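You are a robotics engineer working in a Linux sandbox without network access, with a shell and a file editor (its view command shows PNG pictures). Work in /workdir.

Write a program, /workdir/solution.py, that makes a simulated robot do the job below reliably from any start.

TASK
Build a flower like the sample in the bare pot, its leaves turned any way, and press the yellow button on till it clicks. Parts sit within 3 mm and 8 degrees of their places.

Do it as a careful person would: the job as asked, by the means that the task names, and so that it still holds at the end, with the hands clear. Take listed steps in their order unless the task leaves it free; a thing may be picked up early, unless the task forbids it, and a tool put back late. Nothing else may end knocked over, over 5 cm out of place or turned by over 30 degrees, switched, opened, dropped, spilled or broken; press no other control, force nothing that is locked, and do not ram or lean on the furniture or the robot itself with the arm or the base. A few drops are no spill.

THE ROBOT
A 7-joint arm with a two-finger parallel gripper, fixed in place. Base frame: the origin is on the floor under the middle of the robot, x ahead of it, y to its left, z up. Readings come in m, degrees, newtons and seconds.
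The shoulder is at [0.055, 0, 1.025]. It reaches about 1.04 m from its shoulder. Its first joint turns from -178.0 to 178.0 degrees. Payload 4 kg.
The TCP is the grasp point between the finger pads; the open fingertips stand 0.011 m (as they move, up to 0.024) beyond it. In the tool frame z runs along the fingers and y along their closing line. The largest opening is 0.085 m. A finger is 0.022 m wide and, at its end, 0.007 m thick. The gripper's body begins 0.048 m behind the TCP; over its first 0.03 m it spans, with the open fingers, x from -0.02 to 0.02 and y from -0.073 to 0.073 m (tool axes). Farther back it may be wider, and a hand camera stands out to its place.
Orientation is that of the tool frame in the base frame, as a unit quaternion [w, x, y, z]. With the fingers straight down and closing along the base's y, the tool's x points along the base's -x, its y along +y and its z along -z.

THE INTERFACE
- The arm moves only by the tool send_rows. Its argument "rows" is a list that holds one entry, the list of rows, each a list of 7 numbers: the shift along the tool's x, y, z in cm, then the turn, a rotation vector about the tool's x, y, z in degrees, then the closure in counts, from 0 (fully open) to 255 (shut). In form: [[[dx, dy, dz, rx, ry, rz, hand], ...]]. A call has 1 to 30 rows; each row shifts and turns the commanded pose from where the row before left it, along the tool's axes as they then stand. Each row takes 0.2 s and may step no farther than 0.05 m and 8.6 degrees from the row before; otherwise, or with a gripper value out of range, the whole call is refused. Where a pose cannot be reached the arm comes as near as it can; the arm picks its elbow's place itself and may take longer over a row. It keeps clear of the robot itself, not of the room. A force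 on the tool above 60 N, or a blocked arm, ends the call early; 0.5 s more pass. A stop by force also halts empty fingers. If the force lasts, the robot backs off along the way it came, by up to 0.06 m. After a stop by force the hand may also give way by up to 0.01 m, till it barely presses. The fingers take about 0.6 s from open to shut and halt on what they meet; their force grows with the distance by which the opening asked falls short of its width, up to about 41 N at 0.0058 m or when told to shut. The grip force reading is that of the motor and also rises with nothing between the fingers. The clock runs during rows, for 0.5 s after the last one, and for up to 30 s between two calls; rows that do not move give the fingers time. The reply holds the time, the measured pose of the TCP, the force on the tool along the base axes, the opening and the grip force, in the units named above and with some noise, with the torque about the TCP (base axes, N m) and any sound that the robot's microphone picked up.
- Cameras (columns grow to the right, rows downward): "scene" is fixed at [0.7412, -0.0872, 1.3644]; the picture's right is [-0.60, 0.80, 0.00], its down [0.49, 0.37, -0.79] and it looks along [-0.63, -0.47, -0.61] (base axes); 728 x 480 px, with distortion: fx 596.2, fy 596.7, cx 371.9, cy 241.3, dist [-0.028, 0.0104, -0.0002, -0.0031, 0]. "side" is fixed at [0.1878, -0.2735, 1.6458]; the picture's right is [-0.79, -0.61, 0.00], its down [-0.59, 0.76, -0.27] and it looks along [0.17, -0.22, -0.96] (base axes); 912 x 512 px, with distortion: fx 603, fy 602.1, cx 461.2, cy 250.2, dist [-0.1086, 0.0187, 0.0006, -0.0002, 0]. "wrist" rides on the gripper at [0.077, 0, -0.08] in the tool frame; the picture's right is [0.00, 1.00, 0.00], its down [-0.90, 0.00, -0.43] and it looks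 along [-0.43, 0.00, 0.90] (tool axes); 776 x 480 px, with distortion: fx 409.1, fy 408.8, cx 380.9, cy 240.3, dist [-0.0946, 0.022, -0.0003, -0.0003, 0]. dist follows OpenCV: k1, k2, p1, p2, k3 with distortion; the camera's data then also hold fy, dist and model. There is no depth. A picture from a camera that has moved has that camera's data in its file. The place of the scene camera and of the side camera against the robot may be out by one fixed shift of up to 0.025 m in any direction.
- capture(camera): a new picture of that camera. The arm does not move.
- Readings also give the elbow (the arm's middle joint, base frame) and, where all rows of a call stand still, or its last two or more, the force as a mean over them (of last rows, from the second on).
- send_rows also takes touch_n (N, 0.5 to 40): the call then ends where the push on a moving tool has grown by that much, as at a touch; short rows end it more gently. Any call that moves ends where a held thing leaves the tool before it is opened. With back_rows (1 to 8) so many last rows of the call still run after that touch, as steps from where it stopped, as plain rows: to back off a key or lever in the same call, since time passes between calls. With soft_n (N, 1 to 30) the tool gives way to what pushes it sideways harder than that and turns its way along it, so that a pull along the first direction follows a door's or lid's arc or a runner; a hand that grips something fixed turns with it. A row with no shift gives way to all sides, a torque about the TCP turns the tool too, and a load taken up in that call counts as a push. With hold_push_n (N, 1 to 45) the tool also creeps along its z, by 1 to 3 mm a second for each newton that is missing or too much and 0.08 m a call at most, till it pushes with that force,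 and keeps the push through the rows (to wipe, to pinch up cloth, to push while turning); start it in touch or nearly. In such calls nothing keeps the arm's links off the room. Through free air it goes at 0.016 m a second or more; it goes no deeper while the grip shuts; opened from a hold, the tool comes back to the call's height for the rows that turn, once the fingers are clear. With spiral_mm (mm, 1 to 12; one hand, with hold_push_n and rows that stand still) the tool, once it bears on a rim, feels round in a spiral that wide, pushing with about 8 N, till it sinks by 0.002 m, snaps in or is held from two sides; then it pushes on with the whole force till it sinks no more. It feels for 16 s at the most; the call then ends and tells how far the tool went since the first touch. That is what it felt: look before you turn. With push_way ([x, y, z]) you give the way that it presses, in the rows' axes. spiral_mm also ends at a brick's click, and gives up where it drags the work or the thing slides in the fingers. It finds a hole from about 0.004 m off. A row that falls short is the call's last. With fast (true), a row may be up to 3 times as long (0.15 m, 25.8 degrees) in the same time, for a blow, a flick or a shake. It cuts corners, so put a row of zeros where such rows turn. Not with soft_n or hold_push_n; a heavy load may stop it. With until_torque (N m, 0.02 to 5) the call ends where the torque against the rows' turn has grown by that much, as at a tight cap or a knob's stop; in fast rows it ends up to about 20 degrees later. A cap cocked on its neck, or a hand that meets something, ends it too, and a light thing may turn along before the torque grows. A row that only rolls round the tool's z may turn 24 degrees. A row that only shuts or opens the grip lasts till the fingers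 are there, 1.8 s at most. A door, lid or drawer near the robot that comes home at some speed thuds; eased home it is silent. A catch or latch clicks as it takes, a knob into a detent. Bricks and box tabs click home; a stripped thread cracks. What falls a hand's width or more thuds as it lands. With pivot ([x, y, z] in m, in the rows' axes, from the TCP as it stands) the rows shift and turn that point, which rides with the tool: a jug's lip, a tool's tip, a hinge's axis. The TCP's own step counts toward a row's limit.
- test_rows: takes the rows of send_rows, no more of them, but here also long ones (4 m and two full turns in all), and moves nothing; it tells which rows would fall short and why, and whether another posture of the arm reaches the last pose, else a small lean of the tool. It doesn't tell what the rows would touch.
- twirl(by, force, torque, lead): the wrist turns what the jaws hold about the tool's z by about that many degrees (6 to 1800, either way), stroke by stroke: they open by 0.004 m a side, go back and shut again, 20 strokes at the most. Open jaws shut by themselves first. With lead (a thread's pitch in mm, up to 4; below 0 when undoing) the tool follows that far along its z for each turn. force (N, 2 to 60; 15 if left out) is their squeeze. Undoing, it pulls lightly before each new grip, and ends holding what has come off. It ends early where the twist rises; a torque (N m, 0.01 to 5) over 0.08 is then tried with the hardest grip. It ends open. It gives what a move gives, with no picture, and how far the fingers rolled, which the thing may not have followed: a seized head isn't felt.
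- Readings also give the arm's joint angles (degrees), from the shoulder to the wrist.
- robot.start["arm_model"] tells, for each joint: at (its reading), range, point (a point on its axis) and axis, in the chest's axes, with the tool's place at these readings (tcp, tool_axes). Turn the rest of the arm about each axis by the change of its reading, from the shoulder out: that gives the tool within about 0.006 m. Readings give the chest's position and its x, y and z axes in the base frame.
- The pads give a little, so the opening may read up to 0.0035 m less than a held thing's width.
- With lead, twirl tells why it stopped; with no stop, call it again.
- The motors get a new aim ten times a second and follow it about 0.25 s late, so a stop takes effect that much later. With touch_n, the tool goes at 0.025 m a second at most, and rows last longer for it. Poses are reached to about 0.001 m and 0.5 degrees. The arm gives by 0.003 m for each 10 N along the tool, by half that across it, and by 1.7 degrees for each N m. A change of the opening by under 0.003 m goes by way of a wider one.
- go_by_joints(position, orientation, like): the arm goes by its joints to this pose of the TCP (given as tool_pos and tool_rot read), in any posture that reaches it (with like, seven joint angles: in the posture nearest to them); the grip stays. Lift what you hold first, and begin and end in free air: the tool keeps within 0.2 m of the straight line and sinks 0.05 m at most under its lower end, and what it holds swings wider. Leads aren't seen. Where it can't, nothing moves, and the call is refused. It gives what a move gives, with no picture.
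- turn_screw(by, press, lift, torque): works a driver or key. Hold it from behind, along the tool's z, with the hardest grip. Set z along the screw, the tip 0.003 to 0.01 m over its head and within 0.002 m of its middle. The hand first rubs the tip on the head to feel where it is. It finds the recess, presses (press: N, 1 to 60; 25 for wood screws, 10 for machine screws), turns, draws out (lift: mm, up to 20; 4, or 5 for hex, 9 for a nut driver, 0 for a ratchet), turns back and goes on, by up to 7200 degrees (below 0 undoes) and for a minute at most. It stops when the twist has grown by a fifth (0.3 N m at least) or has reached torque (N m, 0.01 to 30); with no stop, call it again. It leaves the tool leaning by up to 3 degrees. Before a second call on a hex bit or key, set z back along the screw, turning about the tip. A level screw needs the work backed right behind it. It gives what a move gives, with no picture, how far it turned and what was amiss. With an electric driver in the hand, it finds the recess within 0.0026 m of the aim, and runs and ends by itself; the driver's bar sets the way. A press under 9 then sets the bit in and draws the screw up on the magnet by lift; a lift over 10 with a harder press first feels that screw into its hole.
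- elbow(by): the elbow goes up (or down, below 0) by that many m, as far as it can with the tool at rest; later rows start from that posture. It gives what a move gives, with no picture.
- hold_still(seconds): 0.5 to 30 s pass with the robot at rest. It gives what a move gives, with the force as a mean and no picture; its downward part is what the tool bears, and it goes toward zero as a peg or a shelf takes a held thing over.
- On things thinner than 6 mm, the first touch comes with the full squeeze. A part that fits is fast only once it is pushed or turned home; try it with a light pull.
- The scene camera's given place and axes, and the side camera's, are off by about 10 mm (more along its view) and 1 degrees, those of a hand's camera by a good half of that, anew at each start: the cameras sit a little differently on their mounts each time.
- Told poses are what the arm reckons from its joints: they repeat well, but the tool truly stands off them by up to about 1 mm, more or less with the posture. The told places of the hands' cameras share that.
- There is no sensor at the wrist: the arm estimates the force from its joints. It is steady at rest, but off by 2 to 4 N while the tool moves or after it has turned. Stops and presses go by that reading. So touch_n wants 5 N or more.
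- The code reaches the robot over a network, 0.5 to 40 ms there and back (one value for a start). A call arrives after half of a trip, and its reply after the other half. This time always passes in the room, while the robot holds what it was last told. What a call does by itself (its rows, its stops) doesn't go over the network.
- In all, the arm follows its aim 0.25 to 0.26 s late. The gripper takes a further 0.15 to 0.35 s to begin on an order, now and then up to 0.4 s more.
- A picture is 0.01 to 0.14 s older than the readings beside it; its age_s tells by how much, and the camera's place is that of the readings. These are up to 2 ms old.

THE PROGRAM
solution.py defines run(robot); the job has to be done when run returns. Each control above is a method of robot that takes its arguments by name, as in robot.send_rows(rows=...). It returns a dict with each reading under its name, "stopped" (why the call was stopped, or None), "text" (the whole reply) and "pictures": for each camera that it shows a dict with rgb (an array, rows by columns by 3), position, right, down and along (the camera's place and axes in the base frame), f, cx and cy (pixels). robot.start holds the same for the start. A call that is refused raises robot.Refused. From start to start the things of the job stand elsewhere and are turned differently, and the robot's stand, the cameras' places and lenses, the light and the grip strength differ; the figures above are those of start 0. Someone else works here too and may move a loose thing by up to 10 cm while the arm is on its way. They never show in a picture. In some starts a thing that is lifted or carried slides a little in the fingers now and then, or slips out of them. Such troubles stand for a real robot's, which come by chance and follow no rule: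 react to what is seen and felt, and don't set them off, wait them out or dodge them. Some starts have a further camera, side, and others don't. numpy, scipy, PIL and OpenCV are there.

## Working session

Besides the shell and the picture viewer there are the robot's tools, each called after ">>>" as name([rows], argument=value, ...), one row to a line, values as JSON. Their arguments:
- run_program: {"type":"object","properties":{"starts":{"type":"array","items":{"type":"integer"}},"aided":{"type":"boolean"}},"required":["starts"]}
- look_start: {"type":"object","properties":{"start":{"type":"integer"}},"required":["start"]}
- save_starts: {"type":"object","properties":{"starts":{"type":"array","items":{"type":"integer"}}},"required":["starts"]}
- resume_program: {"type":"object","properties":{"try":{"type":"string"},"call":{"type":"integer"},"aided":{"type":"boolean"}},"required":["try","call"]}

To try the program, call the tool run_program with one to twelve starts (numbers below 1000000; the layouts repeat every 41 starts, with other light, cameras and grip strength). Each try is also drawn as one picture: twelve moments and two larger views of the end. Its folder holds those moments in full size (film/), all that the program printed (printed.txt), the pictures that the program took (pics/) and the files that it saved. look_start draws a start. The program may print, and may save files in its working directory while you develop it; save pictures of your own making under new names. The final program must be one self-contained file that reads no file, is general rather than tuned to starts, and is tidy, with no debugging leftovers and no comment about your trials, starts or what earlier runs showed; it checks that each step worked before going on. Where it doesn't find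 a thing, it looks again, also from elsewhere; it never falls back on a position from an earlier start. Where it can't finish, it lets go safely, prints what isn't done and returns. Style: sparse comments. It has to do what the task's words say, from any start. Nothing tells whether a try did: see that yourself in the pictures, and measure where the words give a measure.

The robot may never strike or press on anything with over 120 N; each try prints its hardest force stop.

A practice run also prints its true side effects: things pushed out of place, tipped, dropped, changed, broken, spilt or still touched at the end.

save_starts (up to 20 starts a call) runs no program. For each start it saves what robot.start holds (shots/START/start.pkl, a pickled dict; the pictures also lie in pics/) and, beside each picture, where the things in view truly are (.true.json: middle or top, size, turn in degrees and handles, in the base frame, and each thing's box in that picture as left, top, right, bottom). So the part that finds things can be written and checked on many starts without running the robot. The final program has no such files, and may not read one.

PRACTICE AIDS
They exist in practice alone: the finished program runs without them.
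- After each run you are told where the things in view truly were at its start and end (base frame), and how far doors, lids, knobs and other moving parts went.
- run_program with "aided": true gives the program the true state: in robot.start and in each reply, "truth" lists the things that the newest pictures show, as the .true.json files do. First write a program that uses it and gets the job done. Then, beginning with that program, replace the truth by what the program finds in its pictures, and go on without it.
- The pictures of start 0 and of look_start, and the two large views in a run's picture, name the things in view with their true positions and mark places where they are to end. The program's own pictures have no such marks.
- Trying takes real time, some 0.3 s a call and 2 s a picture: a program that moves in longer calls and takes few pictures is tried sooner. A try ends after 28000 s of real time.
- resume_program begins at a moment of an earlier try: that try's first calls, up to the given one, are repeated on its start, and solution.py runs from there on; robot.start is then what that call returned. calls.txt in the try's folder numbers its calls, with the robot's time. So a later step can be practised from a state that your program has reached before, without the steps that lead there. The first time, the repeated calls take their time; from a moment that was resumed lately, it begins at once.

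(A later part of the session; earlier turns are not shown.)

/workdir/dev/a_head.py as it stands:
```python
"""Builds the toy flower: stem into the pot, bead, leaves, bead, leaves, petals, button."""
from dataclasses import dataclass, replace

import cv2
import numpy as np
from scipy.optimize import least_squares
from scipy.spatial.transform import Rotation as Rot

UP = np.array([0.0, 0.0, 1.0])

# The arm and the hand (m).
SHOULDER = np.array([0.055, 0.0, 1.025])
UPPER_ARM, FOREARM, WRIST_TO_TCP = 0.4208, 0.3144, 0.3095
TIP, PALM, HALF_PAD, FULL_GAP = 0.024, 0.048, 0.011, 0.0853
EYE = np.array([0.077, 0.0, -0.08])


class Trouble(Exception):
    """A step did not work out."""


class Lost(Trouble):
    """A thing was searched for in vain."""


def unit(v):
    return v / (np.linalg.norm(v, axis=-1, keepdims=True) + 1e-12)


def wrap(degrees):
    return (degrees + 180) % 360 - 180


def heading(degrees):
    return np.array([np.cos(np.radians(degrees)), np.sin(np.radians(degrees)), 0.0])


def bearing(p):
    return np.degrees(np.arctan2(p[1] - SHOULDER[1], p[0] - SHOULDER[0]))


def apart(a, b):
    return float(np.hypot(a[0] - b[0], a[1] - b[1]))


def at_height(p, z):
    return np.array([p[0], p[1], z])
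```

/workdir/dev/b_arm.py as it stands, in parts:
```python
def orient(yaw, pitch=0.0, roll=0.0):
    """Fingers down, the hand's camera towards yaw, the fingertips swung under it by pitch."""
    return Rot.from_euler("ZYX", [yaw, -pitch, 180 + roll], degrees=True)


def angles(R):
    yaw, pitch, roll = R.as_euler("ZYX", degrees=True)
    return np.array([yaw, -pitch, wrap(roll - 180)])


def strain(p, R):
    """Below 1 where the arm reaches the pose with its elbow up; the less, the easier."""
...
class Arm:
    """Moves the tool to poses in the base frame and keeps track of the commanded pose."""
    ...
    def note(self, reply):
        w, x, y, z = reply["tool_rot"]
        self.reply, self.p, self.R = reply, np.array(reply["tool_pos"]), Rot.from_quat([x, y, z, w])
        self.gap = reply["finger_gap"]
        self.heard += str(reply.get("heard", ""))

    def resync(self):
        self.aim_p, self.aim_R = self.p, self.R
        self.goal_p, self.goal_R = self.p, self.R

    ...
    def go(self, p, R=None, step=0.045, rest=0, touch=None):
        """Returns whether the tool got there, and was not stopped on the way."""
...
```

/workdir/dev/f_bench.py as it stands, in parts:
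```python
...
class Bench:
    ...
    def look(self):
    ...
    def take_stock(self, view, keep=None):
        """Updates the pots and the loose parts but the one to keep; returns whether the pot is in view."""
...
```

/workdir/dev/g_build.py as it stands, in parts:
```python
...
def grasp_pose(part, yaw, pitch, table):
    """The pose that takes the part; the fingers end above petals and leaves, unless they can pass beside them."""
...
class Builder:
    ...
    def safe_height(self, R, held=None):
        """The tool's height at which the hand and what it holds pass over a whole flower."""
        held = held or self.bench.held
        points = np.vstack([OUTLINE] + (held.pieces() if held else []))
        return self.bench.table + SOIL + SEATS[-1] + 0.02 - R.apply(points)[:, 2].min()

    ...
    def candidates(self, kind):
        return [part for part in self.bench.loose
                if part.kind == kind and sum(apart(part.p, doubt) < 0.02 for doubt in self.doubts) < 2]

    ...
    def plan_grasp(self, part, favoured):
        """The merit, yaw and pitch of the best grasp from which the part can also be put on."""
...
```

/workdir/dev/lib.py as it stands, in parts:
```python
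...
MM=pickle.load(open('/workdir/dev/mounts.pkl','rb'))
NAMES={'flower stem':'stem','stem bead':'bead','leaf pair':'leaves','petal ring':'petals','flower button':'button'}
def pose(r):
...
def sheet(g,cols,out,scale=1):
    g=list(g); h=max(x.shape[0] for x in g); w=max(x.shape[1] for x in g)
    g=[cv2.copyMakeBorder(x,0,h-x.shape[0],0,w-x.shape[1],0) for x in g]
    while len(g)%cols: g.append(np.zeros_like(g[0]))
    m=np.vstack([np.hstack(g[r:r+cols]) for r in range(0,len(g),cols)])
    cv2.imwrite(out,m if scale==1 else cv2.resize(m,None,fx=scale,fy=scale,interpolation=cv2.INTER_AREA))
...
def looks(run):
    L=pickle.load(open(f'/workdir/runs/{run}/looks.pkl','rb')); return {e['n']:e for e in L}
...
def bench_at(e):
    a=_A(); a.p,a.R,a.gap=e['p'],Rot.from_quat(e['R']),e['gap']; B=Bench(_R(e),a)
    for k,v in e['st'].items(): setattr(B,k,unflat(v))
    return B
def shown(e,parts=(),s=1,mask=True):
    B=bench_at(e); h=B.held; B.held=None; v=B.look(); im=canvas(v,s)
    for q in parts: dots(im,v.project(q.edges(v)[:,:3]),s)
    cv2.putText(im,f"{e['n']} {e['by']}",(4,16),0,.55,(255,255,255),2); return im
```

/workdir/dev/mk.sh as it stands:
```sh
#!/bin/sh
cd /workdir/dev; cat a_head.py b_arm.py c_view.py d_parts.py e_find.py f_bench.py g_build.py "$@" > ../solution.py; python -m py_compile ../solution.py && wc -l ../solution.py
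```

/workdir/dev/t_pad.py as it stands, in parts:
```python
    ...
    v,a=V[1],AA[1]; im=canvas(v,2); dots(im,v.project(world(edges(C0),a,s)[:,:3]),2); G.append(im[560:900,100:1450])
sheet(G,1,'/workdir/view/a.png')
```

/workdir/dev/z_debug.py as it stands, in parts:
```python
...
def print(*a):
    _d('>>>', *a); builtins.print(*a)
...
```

>>> run_program(starts=[2,28,29,30,31,32,33,34], aided=true)

```text
start 2: the program ran to its end; ended at 616 s after 546 calls; force stops 0; side effects: none; picture: runs/018_start2/film.png
truly, at the start (base frame, m): flower pot middle [0.641, 0.154, 0.788], turned 29.0 degrees; flower stem middle [0.507, 0.267, 0.833], turned -16.0 degrees; stem bead middle [0.416, 0.089, 0.773], turned -87.0 degrees; leaf pair middle [0.433, 0.188, 0.766], turned -29.0 degrees; stem bead middle [0.809, -0.037, 0.773], turned -1.0 degrees; leaf pair middle [0.356, 0.141, 0.766], turned -74.0 degrees; petal ring middle [0.673, -0.129, 0.766], turned -130.0 degrees; flower button middle [0.614, -0.026, 0.769], turned -124.0 degrees; sample flower middle [0.722, 0.043, 0.843], turned -45.0 degrees; drying block middle [0.507, 0.267, 0.774], turned -16.0 degrees
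truly, at the end (base frame, m): flower pot middle [0.641, 0.154, 0.788], turned 29.0 degrees; flower stem middle [0.641, 0.154, 0.851], turned -44.0 degrees; stem bead middle [0.641, 0.154, 0.868], turned -44.0 degrees; leaf pair middle [0.64, 0.154, 0.887], turned 16.0 degrees; stem bead middle [0.641, 0.154, 0.829], turned -4.0 degrees; leaf pair middle [0.641, 0.154, 0.848], turned -175.0 degrees; petal ring middle [0.64, 0.154, 0.9], turned -95.0 degrees; flower button middle [0.672, 0.167, 0.911], turned 134.0 degrees; sample flower middle [0.722, 0.043, 0.843], turned -45.0 degrees; flat paintbrush middle [0.654, 0.306, 0.772], turned 45.0 degrees; drying block middle [0.507, 0.267, 0.774], turned -16.0 degrees; silver bottle flip lid middle [0.814, 0.418, 0.872], turned to -0.0 degrees (shut 0.0, open 150.0); clay flower middle [0.755, 0.375, 0.789], turned -135.0 degrees; paint cap middle [0.814, 0.418, 0.861], turned -135.0 degrees; clay heart middle [0.643, 0.409, 0.774], turned -135.0 degrees; silver paint bottle middle [0.814, 0.418, 0.819], turned -135.0 degrees
truly, parts that move: silver bottle flip lid turns from 0 (shut) to 150 (open) degrees: -0 at the start, -0 to -0 on the way, -0 at the end
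Trying again: the stem slipped out of the fingers.
Trying again: the bead slipped out of the fingers.
Trying again: the bead slipped out of the fingers.
Trying again: the petals slipped out of the fingers.
Trying again: the button slipped out of the fingers.
Trying again: the button would not go on.
Trying again: the button would not go on.
Trying again: the button would not go on.
The flower is built, but no click was heard.

start 28: the program ran to its end; ended at 858 s after 817 calls; force stops 0; side effects: none; picture: runs/018_start28/film.png
truly, at the start (base frame, m): flower pot middle [0.683, 0.138, 0.788], turned 52.0 degrees; flower stem middle [0.583, 0.287, 0.833], turned -44.0 degrees; stem bead middle [0.596, 0.043, 0.773], turned 38.0 degrees; leaf pair middle [0.663, -0.023, 0.766], turned -165.0 degrees; stem bead middle [0.563, 0.095, 0.773], turned 2.0 degrees; leaf pair middle [0.403, 0.238, 0.766], turned 64.0 degrees; petal ring middle [0.729, -0.107, 0.766], turned -38.0 degrees; flower button middle [0.509, 0.13, 0.769], turned 33.0 degrees
truly, at the end (base frame, m): flower pot middle [0.683, 0.138, 0.788], turned 52.0 degrees; flower stem middle [0.683, 0.138, 0.851], turned -58.0 degrees; stem bead middle [0.683, 0.138, 0.829], turned 10.0 degrees; leaf pair middle [0.683, 0.138, 0.887], turned -166.0 degrees; stem bead middle [0.683, 0.138, 0.868], turned 53.0 degrees; leaf pair middle [0.683, 0.138, 0.848], turned 13.0 degrees; petal ring middle [0.683, 0.138, 0.9], turned -16.0 degrees; flower button middle [0.495, 0.126, 0.769], turned -35.0 degrees; drying block middle [0.583, 0.287, 0.774], turned -44.0 degrees; flat paintbrush middle [0.725, 0.306, 0.772], turned 45.0 degrees; sample flower middle [0.811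, 0.059, 0.843], turned -27.0 degrees; clay heart middle [0.714, 0.409, 0.774], turned -135.0 degrees; water pot middle [0.607, 0.514, 0.8], turned -135.0 degrees
truly, parts that move: right table drawer slides from 0 (shut) to 330 (open) mm: 0 at the start, 0 to 0 on the way, 0 at the end; silver bottle flip lid turns from 0 (shut) to 150 (open) degrees: -0 at the start, -0 to -0 on the way, -0 at the end; raw sienna bottle flip lid turns from 0 (shut) to 150 (open) degrees: 0 at the start, 0 to 0 on the way, 0 at the end
Trying again: the bead slipped out of the fingers.
Trying again: the leaves slipped out of the fingers.
Trying again: the bead slipped out of the fingers.
Trying again: the leaves slipped out of the fingers.
Trying again: the button slipped out of the fingers.
Trying again: the button would not go on.
Trying again: the button would not go on.
Trying again: the button would not go on.
Trying again: the button would not go on.
Trying again: the button would not go on.
Trying again: the button would not go on.
Trying again: the button would not go on.
Stopped: the button could not be put on. Not put on: button.

start 29: the program ran to its end; ended at 306 s after 231 calls; force stops 0; side effects: none; picture: runs/018_start29/film.png
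truly, at the start (base frame, m): flower pot middle [0.714, 0.099, 0.788], turned -1.0 degrees; flower stem middle [0.533, 0.128, 0.833], turned -65.0 degrees; stem bead middle [0.595, 0.072, 0.773], turned 98.0 degrees; leaf pair middle [0.619, -0.031, 0.766], turned -115.0 degrees; stem bead middle [0.55, 0.036, 0.773], turned -123.0 degrees; leaf pair middle [0.432, 0.234, 0.766], turned 105.0 degrees; petal ring middle [0.69, -0.159, 0.766], turned -144.0 degrees; flower button middle [0.466, 0.062, 0.769], turned -117.0 degrees; drying block middle [0.533, 0.129, 0.774], turned -65.0 degrees; water pot middle [0.607, 0.443, 0.8], turned -135.0 degrees; flat paintbrush middle [0.725, 0.235, 0.772], turned 45.0 degrees; clay heart middle [0.714, 0.338, 0.774], turned -135.0 degrees; grape middle [0.602, 0.554, 0.807], turned -135.0 degrees; grape middle [0.581, 0.557, 0.799], turned -135.0 degrees; grape middle [0.589, 0.577, 0.822], turned -135.0 degrees; grape middle [0.608, 0.569, 0.818], turned -135.0 degrees
truly, at the end (base frame, m): flower pot middle [0.714, 0.099, 0.788], turned -1.0 degrees; flower stem middle [0.715, 0.099, 0.851], turned -69.0 degrees; stem bead middle [0.715, 0.099, 0.868], turned 163.0 degrees; leaf pair middle [0.715, 0.099, 0.887], turned -172.0 degrees; stem bead middle [0.714, 0.099, 0.829], turned 172.0 degrees; leaf pair middle [0.715, 0.099, 0.848], turned 8.0 degrees; petal ring middle [0.715, 0.099, 0.9], turned -126.0 degrees; flower button middle [0.715, 0.099, 0.917], turned -153.0 degrees; sample flower middle [0.801, -0.058, 0.843], turned -56.0 degrees; flat paintbrush middle [0.725, 0.235, 0.772], turned 45.0 degrees; drying block middle [0.533, 0.128, 0.774], turned -65.0 degrees; silver bottle flip lid middle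 [0.884, 0.347, 0.872], turned to -0.0 degrees (shut 0.0, open 150.0); clay flower middle [0.826, 0.305, 0.789], turned -135.0 degrees; paint cap middle [0.885, 0.347, 0.861], turned -135.0 degrees; clay heart middle [0.714, 0.338, 0.774], turned -135.0 degrees; silver paint bottle middle [0.885, 0.347, 0.819], turned -135.0 degrees
truly, parts that move: silver bottle flip lid turns from 0 (shut) to 150 (open) degrees: -0 at the start, -0 to -0 on the way, -0 at the end
Trying again: the leaves slipped out of the fingers.
Trying again: the petals slipped out of the fingers.
Trying again: the petals slipped out of the fingers.
Trying again: the button slipped out of the fingers.
The flower is built and the button clicked.

start 30: the program ran to its end; ended at 332 s after 250 calls; force stops 0; side effects: none; picture: runs/018_start30/film.png
truly, at the start (base frame, m): flower pot middle [0.583, 0.04, 0.788], turned 117.0 degrees; flower stem middle [0.563, 0.221, 0.833], turned -35.0 degrees; stem bead middle [0.642, -0.068, 0.773], turned 127.0 degrees; leaf pair middle [0.513, 0.125, 0.766], turned 11.0 degrees; stem bead middle [0.685, 0.006, 0.773], turned -83.0 degrees; leaf pair middle [0.426, 0.095, 0.766], turned 149.0 degrees; petal ring middle [0.764, -0.168, 0.766], turned -10.0 degrees; flower button middle [0.503, 0.308, 0.769], turned 157.0 degrees; drying block middle [0.563, 0.221, 0.774], turned -35.0 degrees; sample flower middle [0.8, -0.027, 0.843], turned -42.0 degrees
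truly, at the end (base frame, m): flower pot middle [0.583, 0.04, 0.788], turned 117.0 degrees; flower stem middle [0.583, 0.04, 0.851], turned -54.0 degrees; stem bead middle [0.583, 0.041, 0.868], turned 101.0 degrees; leaf pair middle [0.583, 0.04, 0.848], turned -80.0 degrees; stem bead middle [0.583, 0.04, 0.829], turned -22.0 degrees; leaf pair middle [0.584, 0.041, 0.887], turned -176.0 degrees; petal ring middle [0.583, 0.04, 0.9], turned 1.0 degrees; flower button middle [0.503, 0.308, 0.769], turned 157.0 degrees; drying block middle [0.563, 0.221, 0.774], turned -35.0 degrees; water pot middle [0.607, 0.443, 0.8], turned -135.0 degrees; clay heart middle [0.714, 0.338, 0.774], turned -135.0 degrees; flat paintbrush middle [0.725, 0.235, 0.772], turned 45.0 degrees; grape middle [0.601, 0.554, 0.807], turned -135.0 degrees; grape middle [0.58, 0.557, 0.799], turned -135.0 degrees; grape middle [0.589, 0.578, 0.822], turned -135.0 degrees; grape middle [0.608, 0.569, 0.818], turned -135.0 degrees
truly, parts that move: silver bottle flip lid turns from 0 (shut) to 150 (open) degrees: -0 at the start, -0 to -0 on the way, -0 at the end; raw sienna bottle flip lid turns from 0 (shut) to 150 (open) degrees: 0 at the start, 0 to 0 on the way, 0 at the end
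Trying again: the bead slipped out of the fingers.
Trying again: the leaves slipped out of the fingers.
Trying again: the bead slipped out of the fingers.
Trying again: the leaves slipped out of the fingers.
Trying again: the petals slipped out of the fingers.
Trying again: a pose was out of reach.
Trying again: a pose was out of reach.
Trying again: a pose was out of reach.
Trying again: a pose was out of reach.
Trying again: a pose was out of reach.
Trying again: a pose was out of reach.
Trying again: a pose was out of reach.
Trying again: a pose was out of reach.
Stopped: the button could not be put on. Not put on: button.

start 31: the program ran to its end; ended at 276 s after 217 calls; force stops 0; side effects: none; picture: runs/018_start31/film.png
truly, at the start (base frame, m): flower pot middle [0.639, 0.088, 0.788], turned -42.0 degrees; flower stem middle [0.558, 0.166, 0.833], turned -17.0 degrees; stem bead middle [0.602, -0.007, 0.773], turned 154.0 degrees; leaf pair middle [0.506, 0.235, 0.766], turned 47.0 degrees; stem bead middle [0.808, -0.112, 0.773], turned 135.0 degrees; leaf pair middle [0.495, 0.032, 0.766], turned 137.0 degrees; petal ring middle [0.672, -0.117, 0.766], turned -74.0 degrees; flower button middle [0.397, 0.055, 0.769], turned -144.0 degrees; drying block middle [0.558, 0.167, 0.774], turned -17.0 degrees; water pot middle [0.572, 0.479, 0.8], turned -135.0 degrees
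truly, at the end (base frame, m): flower pot middle [0.639, 0.088, 0.788], turned -42.0 degrees; flower stem middle [0.64, 0.088, 0.851], turned -29.0 degrees; stem bead middle [0.64, 0.088, 0.829], turned 134.0 degrees; leaf pair middle [0.641, 0.088, 0.887], turned 99.0 degrees; stem bead middle [0.641, 0.088, 0.868], turned 150.0 degrees; leaf pair middle [0.64, 0.088, 0.848], turned -172.0 degrees; petal ring middle [0.642, 0.088, 0.9], turned -64.0 degrees; flower button middle [0.642, 0.088, 0.917], turned 161.0 degrees; sample flower middle [0.784, 0.011, 0.843], turned -21.0 degrees; drying block middle [0.558, 0.166, 0.774], turned -17.0 degrees; flat paintbrush middle [0.689, 0.27, 0.772], turned 45.0 degrees; right table drawer middle [0.685, 0.063, 0.653], slid to 0.0 (shut 0.0, open 0.33); clay heart middle [0.679, 0.373, 0.774], turned -135.0 degrees; clay flower middle [0.791, 0.34, 0.789], turned -135.0 degrees; silver bottle flip lid middle [0.849, 0.382, 0.872], turned to -0.0 degrees (shut 0.0, open 150.0); paint cap middle [0.849, 0.382, 0.861], turned -135.0 degrees
truly, parts that move: right table drawer slides from 0 (shut) to 330 (open) mm: 0 at the start, 0 to 0 on the way, 0 at the end; silver bottle flip lid turns from 0 (shut) to 150 (open) degrees: -0 at the start, -0 to -0 on the way, -0 at the end
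Trying again: the bead slipped out of the fingers.
Trying again: the petals slipped out of the fingers.
Trying again: the button slipped out of the fingers.
The flower is built and the button clicked.

start 32: the program ran to its end; ended at 289 s after 227 calls; force stops 0; side effects: none; picture: runs/018_start32/film.png
truly, at the start (base frame, m): flower pot middle [0.442, -0.367, 0.788], turned -89.0 degrees; flower stem middle [0.448, -0.185, 0.833], turned -76.0 degrees; stem bead middle [0.279, -0.398, 0.773], turned 148.0 degrees; leaf pair middle [0.331, -0.124, 0.766], turned -85.0 degrees; stem bead middle [0.366, -0.309, 0.773], turned -98.0 degrees; leaf pair middle [0.29, -0.236, 0.766], turned -8.0 degrees; petal ring middle [0.326, -0.644, 0.766], turned -46.0 degrees; flower button middle [0.329, -0.492, 0.769], turned 164.0 degrees; drying block middle [0.448, -0.185, 0.774], turned -76.0 degrees; flat paintbrush middle [0.578, -0.297, 0.772], turned 0.0 degrees; clay heart middle [0.644, -0.216, 0.774], turned 180.0 degrees; water pot middle [0.643, -0.066, 0.8], turned 180.0 degrees; sample flower middle [0.409, -0.521, 0.843], turned -91.0 degrees; clay flower middle [0.699, -0.319, 0.789], turned 180.0 degrees; silver bottle flip lid middle [0.77, -0.33, 0.872], turned to -0.0 degrees (shut 0.0, open 150.0); paint cap middle [0.771, -0.331, 0.861], turned 180.0 degrees
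truly, at the end (base frame, m): flower pot middle [0.44, -0.368, 0.788], turned -89.0 degrees; flower stem middle [0.441, -0.369, 0.851], turned -96.0 degrees; stem bead middle [0.441, -0.368, 0.868], turned 97.0 degrees; leaf pair middle [0.441, -0.368, 0.848], turned -44.0 degrees; stem bead middle [0.441, -0.368, 0.829], turned -145.0 degrees; leaf pair middle [0.441, -0.368, 0.887], turned -44.0 degrees; petal ring middle [0.441, -0.369, 0.9], turned -21.0 degrees; flower button middle [0.441, -0.368, 0.917], turned 158.0 degrees; sample flower middle [0.409, -0.521, 0.843], turned -91.0 degrees; flat paintbrush middle [0.578, -0.297, 0.772], turned 0.0 degrees; drying block middle [0.448, -0.185, 0.774], turned -76.0 degrees; clay heart middle [0.644, -0.216, 0.774], turned 180.0 degrees; clay flower middle [0.699, -0.319, 0.789], turned 180.0 degrees; silver bottle flip lid middle [0.77, -0.33, 0.872], turned to -0.0 degrees (shut 0.0, open 150.0); paint cap middle [0.771, -0.331, 0.861], turned 180.0 degrees; silver paint bottle middle [0.771, -0.331, 0.819], turned 180.0 degrees
truly, parts that move: silver bottle flip lid turns from 0 (shut) to 150 (open) degrees: -0 at the start, -0 to -0 on the way, -0 at the end
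Trying again: the bead slipped out of the fingers.
Trying again: the bead slipped out of the fingers.
Trying again: the button slipped out of the fingers.
The flower is built and the button clicked.

start 33: the program ran to its end; ended at 207 s after 150 calls; force stops 0; side effects: none; picture: runs/018_start33/film.png
truly, at the start (base frame, m): flower pot middle [0.699, -0.04, 0.788], turned -122.0 degrees; flower stem middle [0.615, 0.196, 0.833], turned -46.0 degrees; stem bead middle [0.669, 0.117, 0.773], turned 73.0 degrees; leaf pair middle [0.526, -0.013, 0.766], turned 45.0 degrees; stem bead middle [0.665, -0.125, 0.773], turned -112.0 degrees; leaf pair middle [0.471, 0.073, 0.766], turned 92.0 degrees; petal ring middle [0.762, -0.17, 0.766], turned 110.0 degrees; flower button middle [0.601, 0.091, 0.769], turned -119.0 degrees
truly, at the end (base frame, m): flower pot middle [0.699, -0.04, 0.788], turned -122.0 degrees; flower stem middle [0.698, -0.04, 0.851], turned -70.0 degrees; stem bead middle [0.67, 0.118, 0.773], turned 73.0 degrees; leaf pair middle [0.527, -0.013, 0.766], turned 45.0 degrees; stem bead middle [0.698, -0.04, 0.829], turned 177.0 degrees; leaf pair middle [0.697, -0.04, 0.848], turned -4.0 degrees; petal ring middle [0.762, -0.17, 0.766], turned 110.0 degrees; flower button middle [0.601, 0.091, 0.769], turned -119.0 degrees; sample flower middle [0.862, -0.064, 0.843], turned -40.0 degrees; drying block middle [0.615, 0.196, 0.774], turned -46.0 degrees; flat paintbrush middle [0.76, 0.2, 0.772], turned 45.0 degrees; red paint dish middle [0.976, -0.198, 0.773], turned -135.0 degrees
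truly, parts that move: right table drawer slides from 0 (shut) to 330 (open) mm: 0 at the start, 0 to 0 on the way, 0 at the end; silver bottle flip lid turns from 0 (shut) to 150 (open) degrees: -0 at the start, -0 to -0 on the way, -0 at the end; raw sienna bottle flip lid turns from 0 (shut) to 150 (open) degrees: 0 at the start, 0 to 0 on the way, 0 at the end
Trying again: the stem slipped out of the fingers.
Trying again: the bead slipped out of the fingers.
Trying again: the leaves slipped out of the fingers.
Trying again: there is no room to take the bead.
Trying again: there is no room to take the bead.
Trying again: there is no room to take the bead.
Trying again: there is no room to take the bead.
Trying again: there is no room to take the bead.
Trying again: there is no room to take the bead.
Trying again: there is no room to take the bead.
Trying again: there is no room to take the bead.
Stopped: the bead could not be put on. Not put on: bead, leaves, petals, button.

start 34: the program ran to its end; ended at 328 s after 241 calls; force stops 0; side effects: none; picture: runs/018_start34/film.png
truly, at the start (base frame, m): flower pot middle [0.689, 0.123, 0.788], turned -135.0 degrees; flower stem middle [0.536, 0.255, 0.833], turned -40.0 degrees; stem bead middle [0.614, 0.037, 0.773], turned -38.0 degrees; leaf pair middle [0.47, 0.211, 0.766], turned 141.0 degrees; stem bead middle [0.669, 0.002, 0.773], turned -178.0 degrees; leaf pair middle [0.511, 0.086, 0.766], turned -74.0 degrees; petal ring middle [0.676, -0.128, 0.766], turned 88.0 degrees; flower button middle [0.549, -0.039, 0.769], turned -118.0 degrees; drying block middle [0.536, 0.255, 0.774], turned -40.0 degrees; flat paintbrush middle [0.689, 0.27, 0.772], turned 45.0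 degrees; sample flower middle [0.768, 0.044, 0.843], turned -37.0 degrees
truly, at the end (base frame, m): flower pot middle [0.689, 0.123, 0.788], turned -135.0 degrees; flower stem middle [0.689, 0.123, 0.851], turned -65.0 degrees; stem bead middle [0.689, 0.122, 0.829], turned -62.0 degrees; leaf pair middle [0.689, 0.122, 0.848], turned 98.0 degrees; stem bead middle [0.689, 0.123, 0.868], turned 105.0 degrees; leaf pair middle [0.689, 0.123, 0.887], turned 11.0 degrees; petal ring middle [0.688, 0.123, 0.9], turned 116.0 degrees; flower button middle [0.689, 0.123, 0.917], turned -65.0 degrees; sample flower middle [0.768, 0.044, 0.843], turned -37.0 degrees; flat paintbrush middle [0.689, 0.27, 0.772], turned 45.0 degrees; drying block middle [0.536, 0.255, 0.774], turned -40.0 degrees; silver bottle flip lid middle [0.849, 0.382, 0.872], turned to -0.0 degrees (shut 0.0, open 150.0); clay flower middle [0.791, 0.34, 0.789], turned -135.0 degrees; paint cap middle [0.849, 0.382, 0.861], turned -135.0 degrees; clay heart middle [0.679, 0.373, 0.774], turned -135.0 degrees; silver paint bottle middle [0.849, 0.382, 0.819], turned -135.0 degrees
truly, parts that move: silver bottle flip lid turns from 0 (shut) to 150 (open) degrees: -0 at the start, -0 to -0 on the way, -0 at the end
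Trying again: the leaves slipped out of the fingers.
Trying again: the bead slipped out of the fingers.
Trying again: the petals slipped out of the fingers.
Trying again: the button slipped out of the fingers.
The flower is built and the button clicked.
```

```bash
cd /workdir && grep -h -E "DROP|LANDED" runs/018_*/dbg.txt | sed "s/'flower //; s/'stem bead'/b/g; s/'leaf pair'/l/g" | paste - - | cut -c1-170; grep -h -E "misfit| cal " runs/018_*/dbg.txt | paste - - | cut -c1-150; grep -A8 "score_next petals" runs/018_start30/dbg.txt | cut -c1-200; grep -B8 -A2 -m1 "no room" runs/018_start33/dbg.txt | cut -c1-200
```

```text
DROP stem 0.1	LANDED [(stem', [1.4, -1.1, 833.0], 0)]
DROP bead 0.06	LANDED [(b, [2.9, -1.6, 773.0], 0), (b, [344.9, -120.6, 773.0], 0)]
DROP bead 0.12	LANDED [(b, [2.4, 0.8, 773.0], 0), (b, [177.4, 71.8, 829.0], 0)]
DROP petals 0.03	LANDED [('petal ring', [3.3, -1.4, 766.0], 0)]
DROP button 0.12	LANDED [(button', [-29.3, -26.4, 769.0], 180)]
DROP bead 0.06	LANDED [(b, [35.7, -52.5, 773.0], 0), (b, [1.7, -1.5, 773.0], 0)]
DROP leaves 0.12	LANDED [(l, [2.7, 0.9, 766.0], 0), (l, [-258.3, 261.9, 766.0], 0)]
DROP bead 0.03	LANDED [(b, [125.6, 41.6, 829.0], 0), (b, [3.6, -3.4, 773.0], 0)]
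DROP leaves 0.03	LANDED [(l, [2.2, 0.4, 766.0], 0), (l, [23.2, 162.4, 848.0], 0)]
DROP button 0.12	LANDED [(button', [-5.8, 8.8, 769.0], 180)]
DROP leaves 0.06	LANDED [(l, [1.3, 2.2, 766.0], 0), (l, [-184.7, 268.2, 766.0], 0)]
DROP petals 0.03	LANDED [('petal ring', [2.5, -0.6, 766.0], 0)]
DROP button 0.12	LANDED [(button', [1.0, 2.4, 769.0], 0)]
DROP bead 0.06	LANDED [(b, [1.5, 3.6, 773.0], 0), (b, [43.5, 77.6, 773.0], 0)]
DROP leaves 0.015	LANDED [(l, [86.0, 30.8, 766.0], 0), (l, [0.0, -0.2, 766.0], 0)]
DROP bead 0.015	LANDED [(b, [5.6, 7.8, 773.0], 0), (b, [-57.4, 114.8, 829.0], 0)]
DROP leaves 0.015	LANDED [(l, [155.7, -54.6, 848.0], 0), (l, [-0.3, -0.6, 766.0], 0)]
DROP petals 0.12	LANDED [('petal ring', [2.7, 0.3, 766.0], 0)]
DROP bead 0.12	LANDED [(b, [-161.9, 203.7, 829.0], 0), (b, [7.1, 2.7, 773.0], 0)]
DROP petals 0.12	LANDED [('petal ring', [3.9, -0.5, 766.0], 0)]
DROP button 0.06	LANDED [(button', [7.7, -0.3, 769.0], 0)]
DROP stem 0.03	DROP bead 0.03
LANDED [(b, [-84.4, -89.5, 773.0], 0), (b, [2.6, -0.5, 773.0], 0)]	DROP bead 0.03
LANDED [(b, [0.6, 0.3, 773.0], 0), (b, [141.6, -43.7, 829.0], 0)]	DROP button 0.12
LANDED [(button', [-0.2, -73.6, 769.0], 0)]	DROP stem 0.1
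LANDED [(stem', [-0.4, 0.4, 833.0], 0)]	DROP bead 0.015
LANDED [(b, [0.1, 4.0, 773.0], 0), (b, [-4.9, -239.0, 773.0], 0)]	DROP leaves 0.03
LANDED [(l, [2.3, 2.4, 766.0], 0), (l, [-53.7, 88.4, 766.0], 0)]	DROP leaves 0.06
LANDED [(l, [-39.8, 125.5, 766.0], 0), (l, [3.2, 2.5, 766.0], 0)]	DROP bead 0.12
LANDED [(b, [22.0, 125.5, 829.0], 0), (b, [2.0, 4.5, 773.0], 0)]	DROP petals 0.03
LANDED [('petal ring', [4.1, -1.5, 766.0], 0)]	DROP button 0.03
LANDED [(button', [3.0, 1.9, 769.0], 0)]	
  misfit 0.84 9	[21] cal [-2.5, -2.5, -14.9] [-0.13 -0.1   0.36] [641.0, 155.4, 816.3] err [-0.0, 1.4, 0.3] tilt 0
  misfit 1.15 9	[21] cal [-1.0, -1.7, 10.8] [ 0.36 -0.2   0.01] [682.7, 138.2, 815.7] err [-0.3, 0.2, -0.3] tilt 0
  misfit 0.94 9	[21] cal [-2.7, -6.8, 3.2] [-0.76  0.58  0.53] [714.2, 98.4, 815.8] err [0.2, -0.6, -0.2] tilt 0
  misfit 0.84 9	[21] cal [3.8, 3.2, -8.5] [ 0.23 -0.11 -0.34] [583.9, 39.7, 816.4] err [0.9, -0.3, 0.4] tilt 0
  misfit 0.41 9	[21] cal [-1.7, -1.6, 14.7] [-0.31 -0.04  0.23] [638.8, 88.0, 816.0] err [-0.2, -0.0, -0.0] tilt 0
  misfit 0.81 9	[21] cal [-2.4, 5.5, 11.8] [0.02 0.78 0.11] [440.5, -366.7, 815.7] err [-1.5, 0.3, -0.3] tilt 0
  misfit 0.63 9	[21] cal [-2.2, 3.7, -0.9] [0.2  0.14 0.41] [698.8, -40.1, 816.3] err [-0.2, -0.1, 0.3] tilt 0
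  misfit 0.39 9	[21] cal [-5.0, 0.9, 8.8] [0.05 0.19 0.24] [688.5, 122.0, 815.8] err [-0.5, -1.0, -0.2] tilt 0
  [224] score_next petals 1.01
>>> Trying again: a pose was out of reach.
>>> Trying again: a pose was out of reach.
>>> Trying again: a pose was out of reach.
>>> Trying again: a pose was out of reach.
>>> Trying again: a pose was out of reach.
>>> Trying again: a pose was out of reach.
>>> Trying again: a pose was out of reach.
>>> Trying again: a pose was out of reach.
  [118] shut 0.0209 43.8
  [122] held 0.90 foot [-3.6, 0.2, 26.1] pitch 10.4  err [-0.2, -0.2, 0.5] tilt 0
  [124] held 0.90 foot [-4.6, 0.1, 23.5] pitch 11.0 SLID err [-0.5, -0.1, 0.6] tilt 1
  [124] mouth ([-0.4, -0.5, 100.0], 'err [-0.2, -0.1, 0.3] tilt 0')
  [127] held 0.86 foot [-4.5, 0.0, 23.7] pitch 10.7  err [-0.2, 0.3, 0.4] tilt 2
  [127] hover off [0.3, 0.7, 0.7]
  [128] lower off [0.1, -0.1, 0.1] F [-0.2, 0.3, 0.5]
  [132] score_next leaves 0.83
>>> Trying again: there is no room to take the bead.
>>> Trying again: there is no room to take the bead.
>>> Trying again: there is no room to take the bead.
```

```bash
cd /workdir && tail -32 runs/018_start30/calls.txt | head -12 | cut -c1-200; cat > /tmp/v.py <<'E'
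exec(open('/workdir/dev/lib.py').read())
np.set_printoptions(precision=3,suppress=True)
def builder_at(e):
    B=bench_at(e); U=Builder.__new__(Builder); U.bench=B; U.arm=B.arm; U.doubts=[]; return U
for run,kind in (('018_start30','button'),('018_start33','bead')):
    L=looks(run); e=L[max(L)]; U=builder_at(e); B=U.bench; B.take_stock(B.look()); B.built+=1
    print(run,max(L),B.built,e['p'],angles(B.arm.R),'pot',B.pot,'sample',B.sample,'block',B.block)
    for q in B.loose: print(' ',q.kind,q.p,round(q.score,2),q.lying,q.yaw)
    for q in U.candidates(kind):
        m=U.plan_grasp(q,20); print(m); p,R=grasp_pose(q,*m[1:],B.table); print(p,strain(p,R),strain(at_height(p,U.safe_height(R)),R),bearing(p))
E
python /tmp/v.py
```

```text
219 301.3 s capture
220 303.2 s send_rows
221 304.8 s send_rows
222 305.7 s send_rows
223 306.5 s send_rows
224 306.5 s capture
225 310.0 s send_rows
226 310.7 s send_rows
227 311.6 s send_rows
228 312.5 s send_rows
229 313.3 s send_rows
230 314.2 s send_rows
018_start30 224 6 [0.58  0.04  0.972] [ 4.559 20.165 -0.112] pot [0.584 0.04  0.816] sample [ 0.801 -0.027  0.816] block [0.564 0.221 0.833]
  button [0.504 0.308 0.769] 1.08 False -0.026649226623986683
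(np.float64(0.03995982540779269), np.float64(-5.561605348548078), 20)
[0.501 0.308 0.788] 0.5293539583955258 0.3932726085897899 34.612986858758696
018_start33 132 3 [ 0.698 -0.04   0.971] [-3.547 11.143 -0.23 ] pot [ 0.699 -0.04   0.816] sample [ 0.862 -0.064  0.816] block [0.614 0.196 0.833]
  leaves [ 0.527 -0.013  0.767] 0.96 False 43.62457389271849
  petals [ 0.762 -0.171  0.767] 0.97 False 49.74610239568679
  button [0.601 0.091 0.769] 0.96 False -0.01413821507262927
  bead [ 0.506 -0.027  0.771] 0.75 True 22.91781801601733
(-1.0, 0.0, 0.0)
[ 0.509 -0.026  0.785] 0.17469509991616386 0.17469509991616386 -3.2864469714072664
```

```bash
cd /workdir && grep -E "survey|confirm bead" runs/018_start33/dbg.txt | cut -c1-250; python - <<'E'
exec(open('/workdir/dev/lib.py').read())
L=looks('018_start33'); last=None
for n in sorted(L):
    s=[(q[0][:2],int(q[1][0]*1e3),int(q[1][1]*1e3)) for q in L[n]['st']['loose'] if q[0]=='bead']
    if len(s)!=last: print(n,L[n]['by'],s)
    last=len(s)
E
cat > dev/z_probe.py <<'E'

def run(robot):
    a = Arm(robot); a.closure = 135
    print(robot.start['joint angles'], robot.start['elbow'])
    try: a.go([0.501, 0.308, 0.972], orient(-5.56, 20))
    except Trouble as t: print(t)
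    print(a.reply['text'])
E
dev/mk.sh z_probe.py
```

```text
[23] survey [('button', 0.9), ('petals', 0.95), ('bead', 0.76), ('bead', 0.85), ('stem', 0.86), ('leaves', 1.04), ('leaves', 0.93)] [ 0.86238226 -0.06362972  0.8163057 ]
  [64] confirm bead 0.84 at [669.1, 116.6, 773.3] moved 0.6  err [0.1, -0.4, 0.3] tilt 0
  [66] confirm bead 0.77 at [668.9, 117.0, 773.3] moved 0.5  err [-0.1, 0.0, 0.3] tilt 0
  [79] confirm bead 0.88 at [664.8, -125.4, 773.3] moved 0.3  err [-0.2, -0.4, 0.3] tilt 0
  [81] confirm bead 0.76 at [664.7, -125.4, 773.4] moved 0.1  err [-0.3, -0.4, 0.4] tilt 0
3 view_from []
23 view_from [('be', 664, -125), ('be', 669, 117)]
79 confirm [('be', 664, -125)]
87 aim []
116 confirm [('be', 506, -27)]
1306 ../solution.py
```

>>> resume_program(try="018_start30", call=224, aided=true)

```text
start 30: the program ran to its end; ended at 309 s after 1 calls; force stops 0; side effects: none; picture: runs/019_start30/film.png
truly, at the start (base frame, m): flower pot middle [0.583, 0.04, 0.788], turned 117.0 degrees; flower stem middle [0.563, 0.221, 0.833], turned -35.0 degrees; stem bead middle [0.642, -0.068, 0.773], turned 127.0 degrees; leaf pair middle [0.513, 0.125, 0.766], turned 11.0 degrees; stem bead middle [0.685, 0.006, 0.773], turned -83.0 degrees; leaf pair middle [0.426, 0.095, 0.766], turned 149.0 degrees; petal ring middle [0.764, -0.168, 0.766], turned -10.0 degrees; flower button middle [0.503, 0.308, 0.769], turned 157.0 degrees; drying block middle [0.563, 0.221, 0.774], turned -35.0 degrees; sample flower middle [0.8, -0.027, 0.843], turned -42.0 degrees
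truly, at the end (base frame, m): flower pot middle [0.583, 0.04, 0.788], turned 117.0 degrees; flower stem middle [0.583, 0.04, 0.851], turned -54.0 degrees; stem bead middle [0.583, 0.041, 0.868], turned 101.0 degrees; leaf pair middle [0.583, 0.04, 0.848], turned -80.0 degrees; stem bead middle [0.583, 0.04, 0.829], turned -22.0 degrees; leaf pair middle [0.584, 0.041, 0.887], turned -176.0 degrees; petal ring middle [0.583, 0.04, 0.9], turned 1.0 degrees; flower button middle [0.503, 0.308, 0.769], turned 157.0 degrees; drying block middle [0.563, 0.221, 0.774], turned -35.0 degrees; water pot middle [0.607, 0.443, 0.8], turned -135.0 degrees; clay heart middle [0.714, 0.338, 0.774], turned -135.0 degrees; flat paintbrush middle [0.725, 0.235, 0.772], turned 45.0 degrees; grape middle [0.601, 0.554, 0.807], turned -135.0 degrees; grape middle [0.58, 0.557, 0.799], turned -135.0 degrees; grape middle [0.565, 0.553, 0.785], turned -135.0 degrees; grape middle [0.608, 0.569, 0.818], turned -135.0 degrees
truly, parts that move: silver bottle flip lid turns from 0 (shut) to 150 (open) degrees: -0 at the start, -0 to -0 on the way, -0 at the end; raw sienna bottle flip lid turns from 0 (shut) to 150 (open) degrees: 0 at the start, 0 to 0 on the way, 0 at the end
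[134.9, -40.4, 101.9, 102.0, 56.4, 58.3, -45.4] [0.258, -0.1811, 1.349]
a pose was out of reach
time_s: 309.0
tool_pos: [0.513, 0.2903, 0.9718]
tool_rot: [0.005, 0.984, -0.044, 0.175]
wrist_force: [-0.3, 1.1, -2.2]
moment: [-0.08, -0.06, 0.01]
finger_gap: 0.0402
finger_force: 0.1
joint angles: [175.4, -51.4, 95.0, 93.9, 71.9, 83.9, -92.6]
elbow: [0.3849, -0.0139, 1.292]
out of reach, approached as far as the arm can: row 7 (row 7: joint 1 at its end (1 is at the shoulder); short by 0.021 m and 1.0 degrees)
joints allow a turn about the tool's z of: [80.0, -270.0]
chest position: [-0.0001, -0.0001, 1.0246]
chest axes: [[1.0, 0.0, 0.0], [0.0, 1.0, 0.0], [0.0, 0.0, 1.0]]
```

```bash
cd /workdir && cat > /tmp/v.py <<'E'
exec(open('/workdir/dev/lib.py').read())
L=looks('018_start33'); ns=sorted(L); G=[]
for n in (ns[ns.index(79)-1],ns[ns.index(116)-1]):
    B=bench_at(L[n]); P=[q for q in B.loose if q.kind=='bead']+[q for q in bench_at(L[ns[ns.index(n)+1]]).loose if q.kind=='bead']
    G.append(shown(L[n],P))
sheet(G,2,'/workdir/view/a.png')
E
python /tmp/v.py
cat > dev/z_probe.py <<'E'

def run(robot):
    a = Arm(robot); a.closure = 135
    def show(r): print(r['time_s'], r['joint angles'], r['elbow'], r['tool_pos'], r['finger_gap'], r['text'][-150:].replace('\n', ' ') if 0 else '')
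    a.note(robot.elbow(by=.25)); show(a.reply)
    a.go(at_height(a.p, 1.08)); show(a.reply)
    a.note(robot.go_by_joints(position=a.reply['tool_pos'], orientation=a.reply['tool_rot'], like=[bearing(a.p), 20, 0, 90, 0, 70, 0])); show(a.reply)
    a.resync(); a.go([0.501, 0.308, 0.972], orient(-5.56, 20)); show(a.reply)
    a.note(robot.elbow(by=.25)); show(a.reply)
    for _ in range(3):
        for p, y in (([.38, .2, .97], 100), ([.4, -.1, .97], -20), ([.68, 0, .97], 0)):
            a.go(p, orient(y, 10)); show(a.reply)
    a.note(robot.elbow(by=.25)); show(a.reply)
E
dev/mk.sh z_probe.py
```

```text
1312 ../solution.py
```

View /workdir/view/a.png

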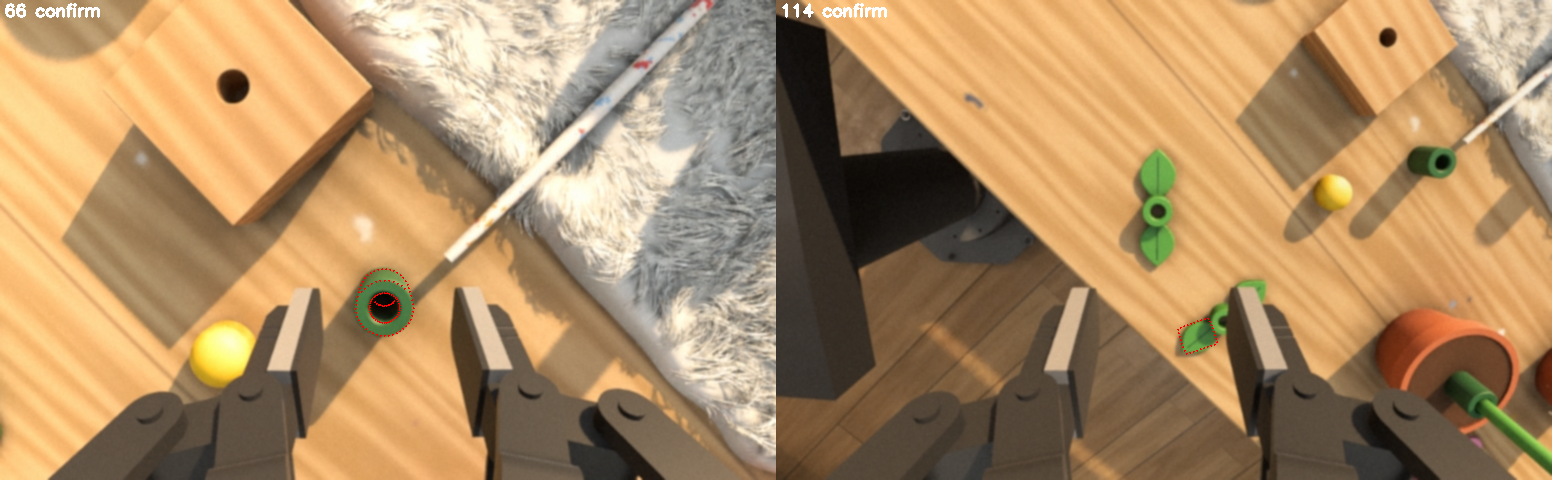

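>>> resume_program(try="018_start30", call=224, aided=true)

```text
start 30: the program ran to its end; ended at 349 s after 15 calls; force stops 0; side effects: none; picture: runs/020_start30/film.png
truly, at the start (base frame, m): flower pot middle [0.583, 0.04, 0.788], turned 117.0 degrees; flower stem middle [0.563, 0.221, 0.833], turned -35.0 degrees; stem bead middle [0.642, -0.068, 0.773], turned 127.0 degrees; leaf pair middle [0.513, 0.125, 0.766], turned 11.0 degrees; stem bead middle [0.685, 0.006, 0.773], turned -83.0 degrees; leaf pair middle [0.426, 0.095, 0.766], turned 149.0 degrees; petal ring middle [0.764, -0.168, 0.766], turned -10.0 degrees; flower button middle [0.503, 0.308, 0.769], turned 157.0 degrees; drying block middle [0.563, 0.221, 0.774], turned -35.0 degrees; sample flower middle [0.8, -0.027, 0.843], turned -42.0 degrees
truly, at the end (base frame, m): flower pot middle [0.583, 0.04, 0.788], turned 117.0 degrees; flower stem middle [0.583, 0.04, 0.851], turned -54.0 degrees; stem bead middle [0.583, 0.041, 0.868], turned 101.0 degrees; leaf pair middle [0.583, 0.04, 0.848], turned -80.0 degrees; stem bead middle [0.583, 0.04, 0.829], turned -22.0 degrees; leaf pair middle [0.584, 0.041, 0.887], turned -176.0 degrees; petal ring middle [0.583, 0.04, 0.9], turned 1.0 degrees; flower button middle [0.503, 0.308, 0.769], turned 157.0 degrees; sample flower middle [0.8, -0.027, 0.843], turned -42.0 degrees; flat paintbrush middle [0.725, 0.235, 0.772], turned 45.0 degrees; drying block middle [0.563, 0.221, 0.774], turned -35.0 degrees; red paint dish middle [0.94, -0.162, 0.773], turned -135.0 degrees; clay heart middle [0.714, 0.338, 0.774], turned -135.0 degrees; clay flower middle [0.826, 0.305, 0.789], turned -135.0 degrees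; blank canvas middle [1.018, 0.014, 0.768], turned -47.0 degrees; silver bottle flip lid middle [0.884, 0.347, 0.872], turned to -0.0 degrees (shut 0.0, open 150.0)
truly, parts that move: silver bottle flip lid turns from 0 (shut) to 150 (open) degrees: -0 at the start, -0 to -0 on the way, -0 at the end
308.7 [154.8, -22.9, 143.6, 101.4, 21.7, 41.2, -16.1] [0.212, -0.0528, 1.414] [0.58, 0.0403, 0.9711] 0.0402 
309.8 [148.7, -17.8, 135.4, 87.9, 16.6, 59.6, -11.1] [0.1751, -0.0509, 1.4272] [0.5795, 0.0395, 1.08] 0.0402 
317.3 [-2.1, 15.0, -8.3, 86.3, 3.1, 58.7, -2.2] [0.168, -0.0091, 1.4312] [0.5801, 0.0389, 1.0801] 0.0402 
319.4 [38.8, 25.7, -6.8, 91.4, 23.5, 52.0, -62.7] [0.2049, 0.11, 1.4038] [0.4996, 0.3076, 0.9716] 0.0402 
320.2 [38.6, 25.7, -7.0, 91.3, 23.3, 52.0, -62.4] [0.206, 0.1089, 1.4041] [0.4999, 0.3081, 0.9717] 0.0402 
323.4 [-14.1, 18.5, -48.5, 107.5, 5.2, 56.0, 65.1] [0.1831, -0.039, 1.4249] [0.3796, 0.1999, 0.9697] 0.0402 
326.9 [-28.9, 5.2, -13.8, 117.5, 2.7, 47.2, -6.4] [0.0899, -0.023, 1.4439] [0.3997, -0.1002, 0.9701] 0.0402 
329.1 [-9.3, 40.2, -18.6, 65.2, 13.7, 66.7, -8.5] [0.3259, -0.0491, 1.3471] [0.6802, 0.0004, 0.9699] 0.0402 
332.2 [-20.6, 22.2, -59.4, 107.0, 12.1, 57.3, 58.0] [0.2009, -0.062, 1.4161] [0.3796, 0.1999, 0.9704] 0.0402 
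335.9 [-37.8, 5.9, -23.6, 117.0, 4.5, 48.0, -8.4] [0.089, -0.03, 1.4439] [0.3984, -0.1003, 0.9705] 0.0402 
338.0 [-12.6, 41.3, -25.8, 65.1, 19.4, 67.7, -12.1] [0.3281, -0.0661, 1.343] [0.6796, -0.0002, 0.9697] 0.0402 
341.1 [-24.6, 26.2, -67.5, 107.0, 18.3, 58.4, 51.1] [0.2202, -0.084, 1.4049] [0.3801, 0.1996, 0.9694] 0.0402 
344.6 [-46.5, 6.9, -33.2, 116.7, 6.2, 47.9, -10.1] [0.0881, -0.0391, 1.443] [0.3997, -0.1003, 0.9696] 0.0402 
347.3 [-16.2, 42.9, -33.9, 64.9, 25.5, 69.0, -15.5] [0.3309, -0.085, 1.3348] [0.68, 0.0001, 0.9698] 0.0402 
348.9 [-7.1, 39.6, -13.8, 65.5, 10.1, 66.1, -6.1] [0.324, -0.0381, 1.3499] [0.68, -0.0003, 0.9697] 0.0402
```

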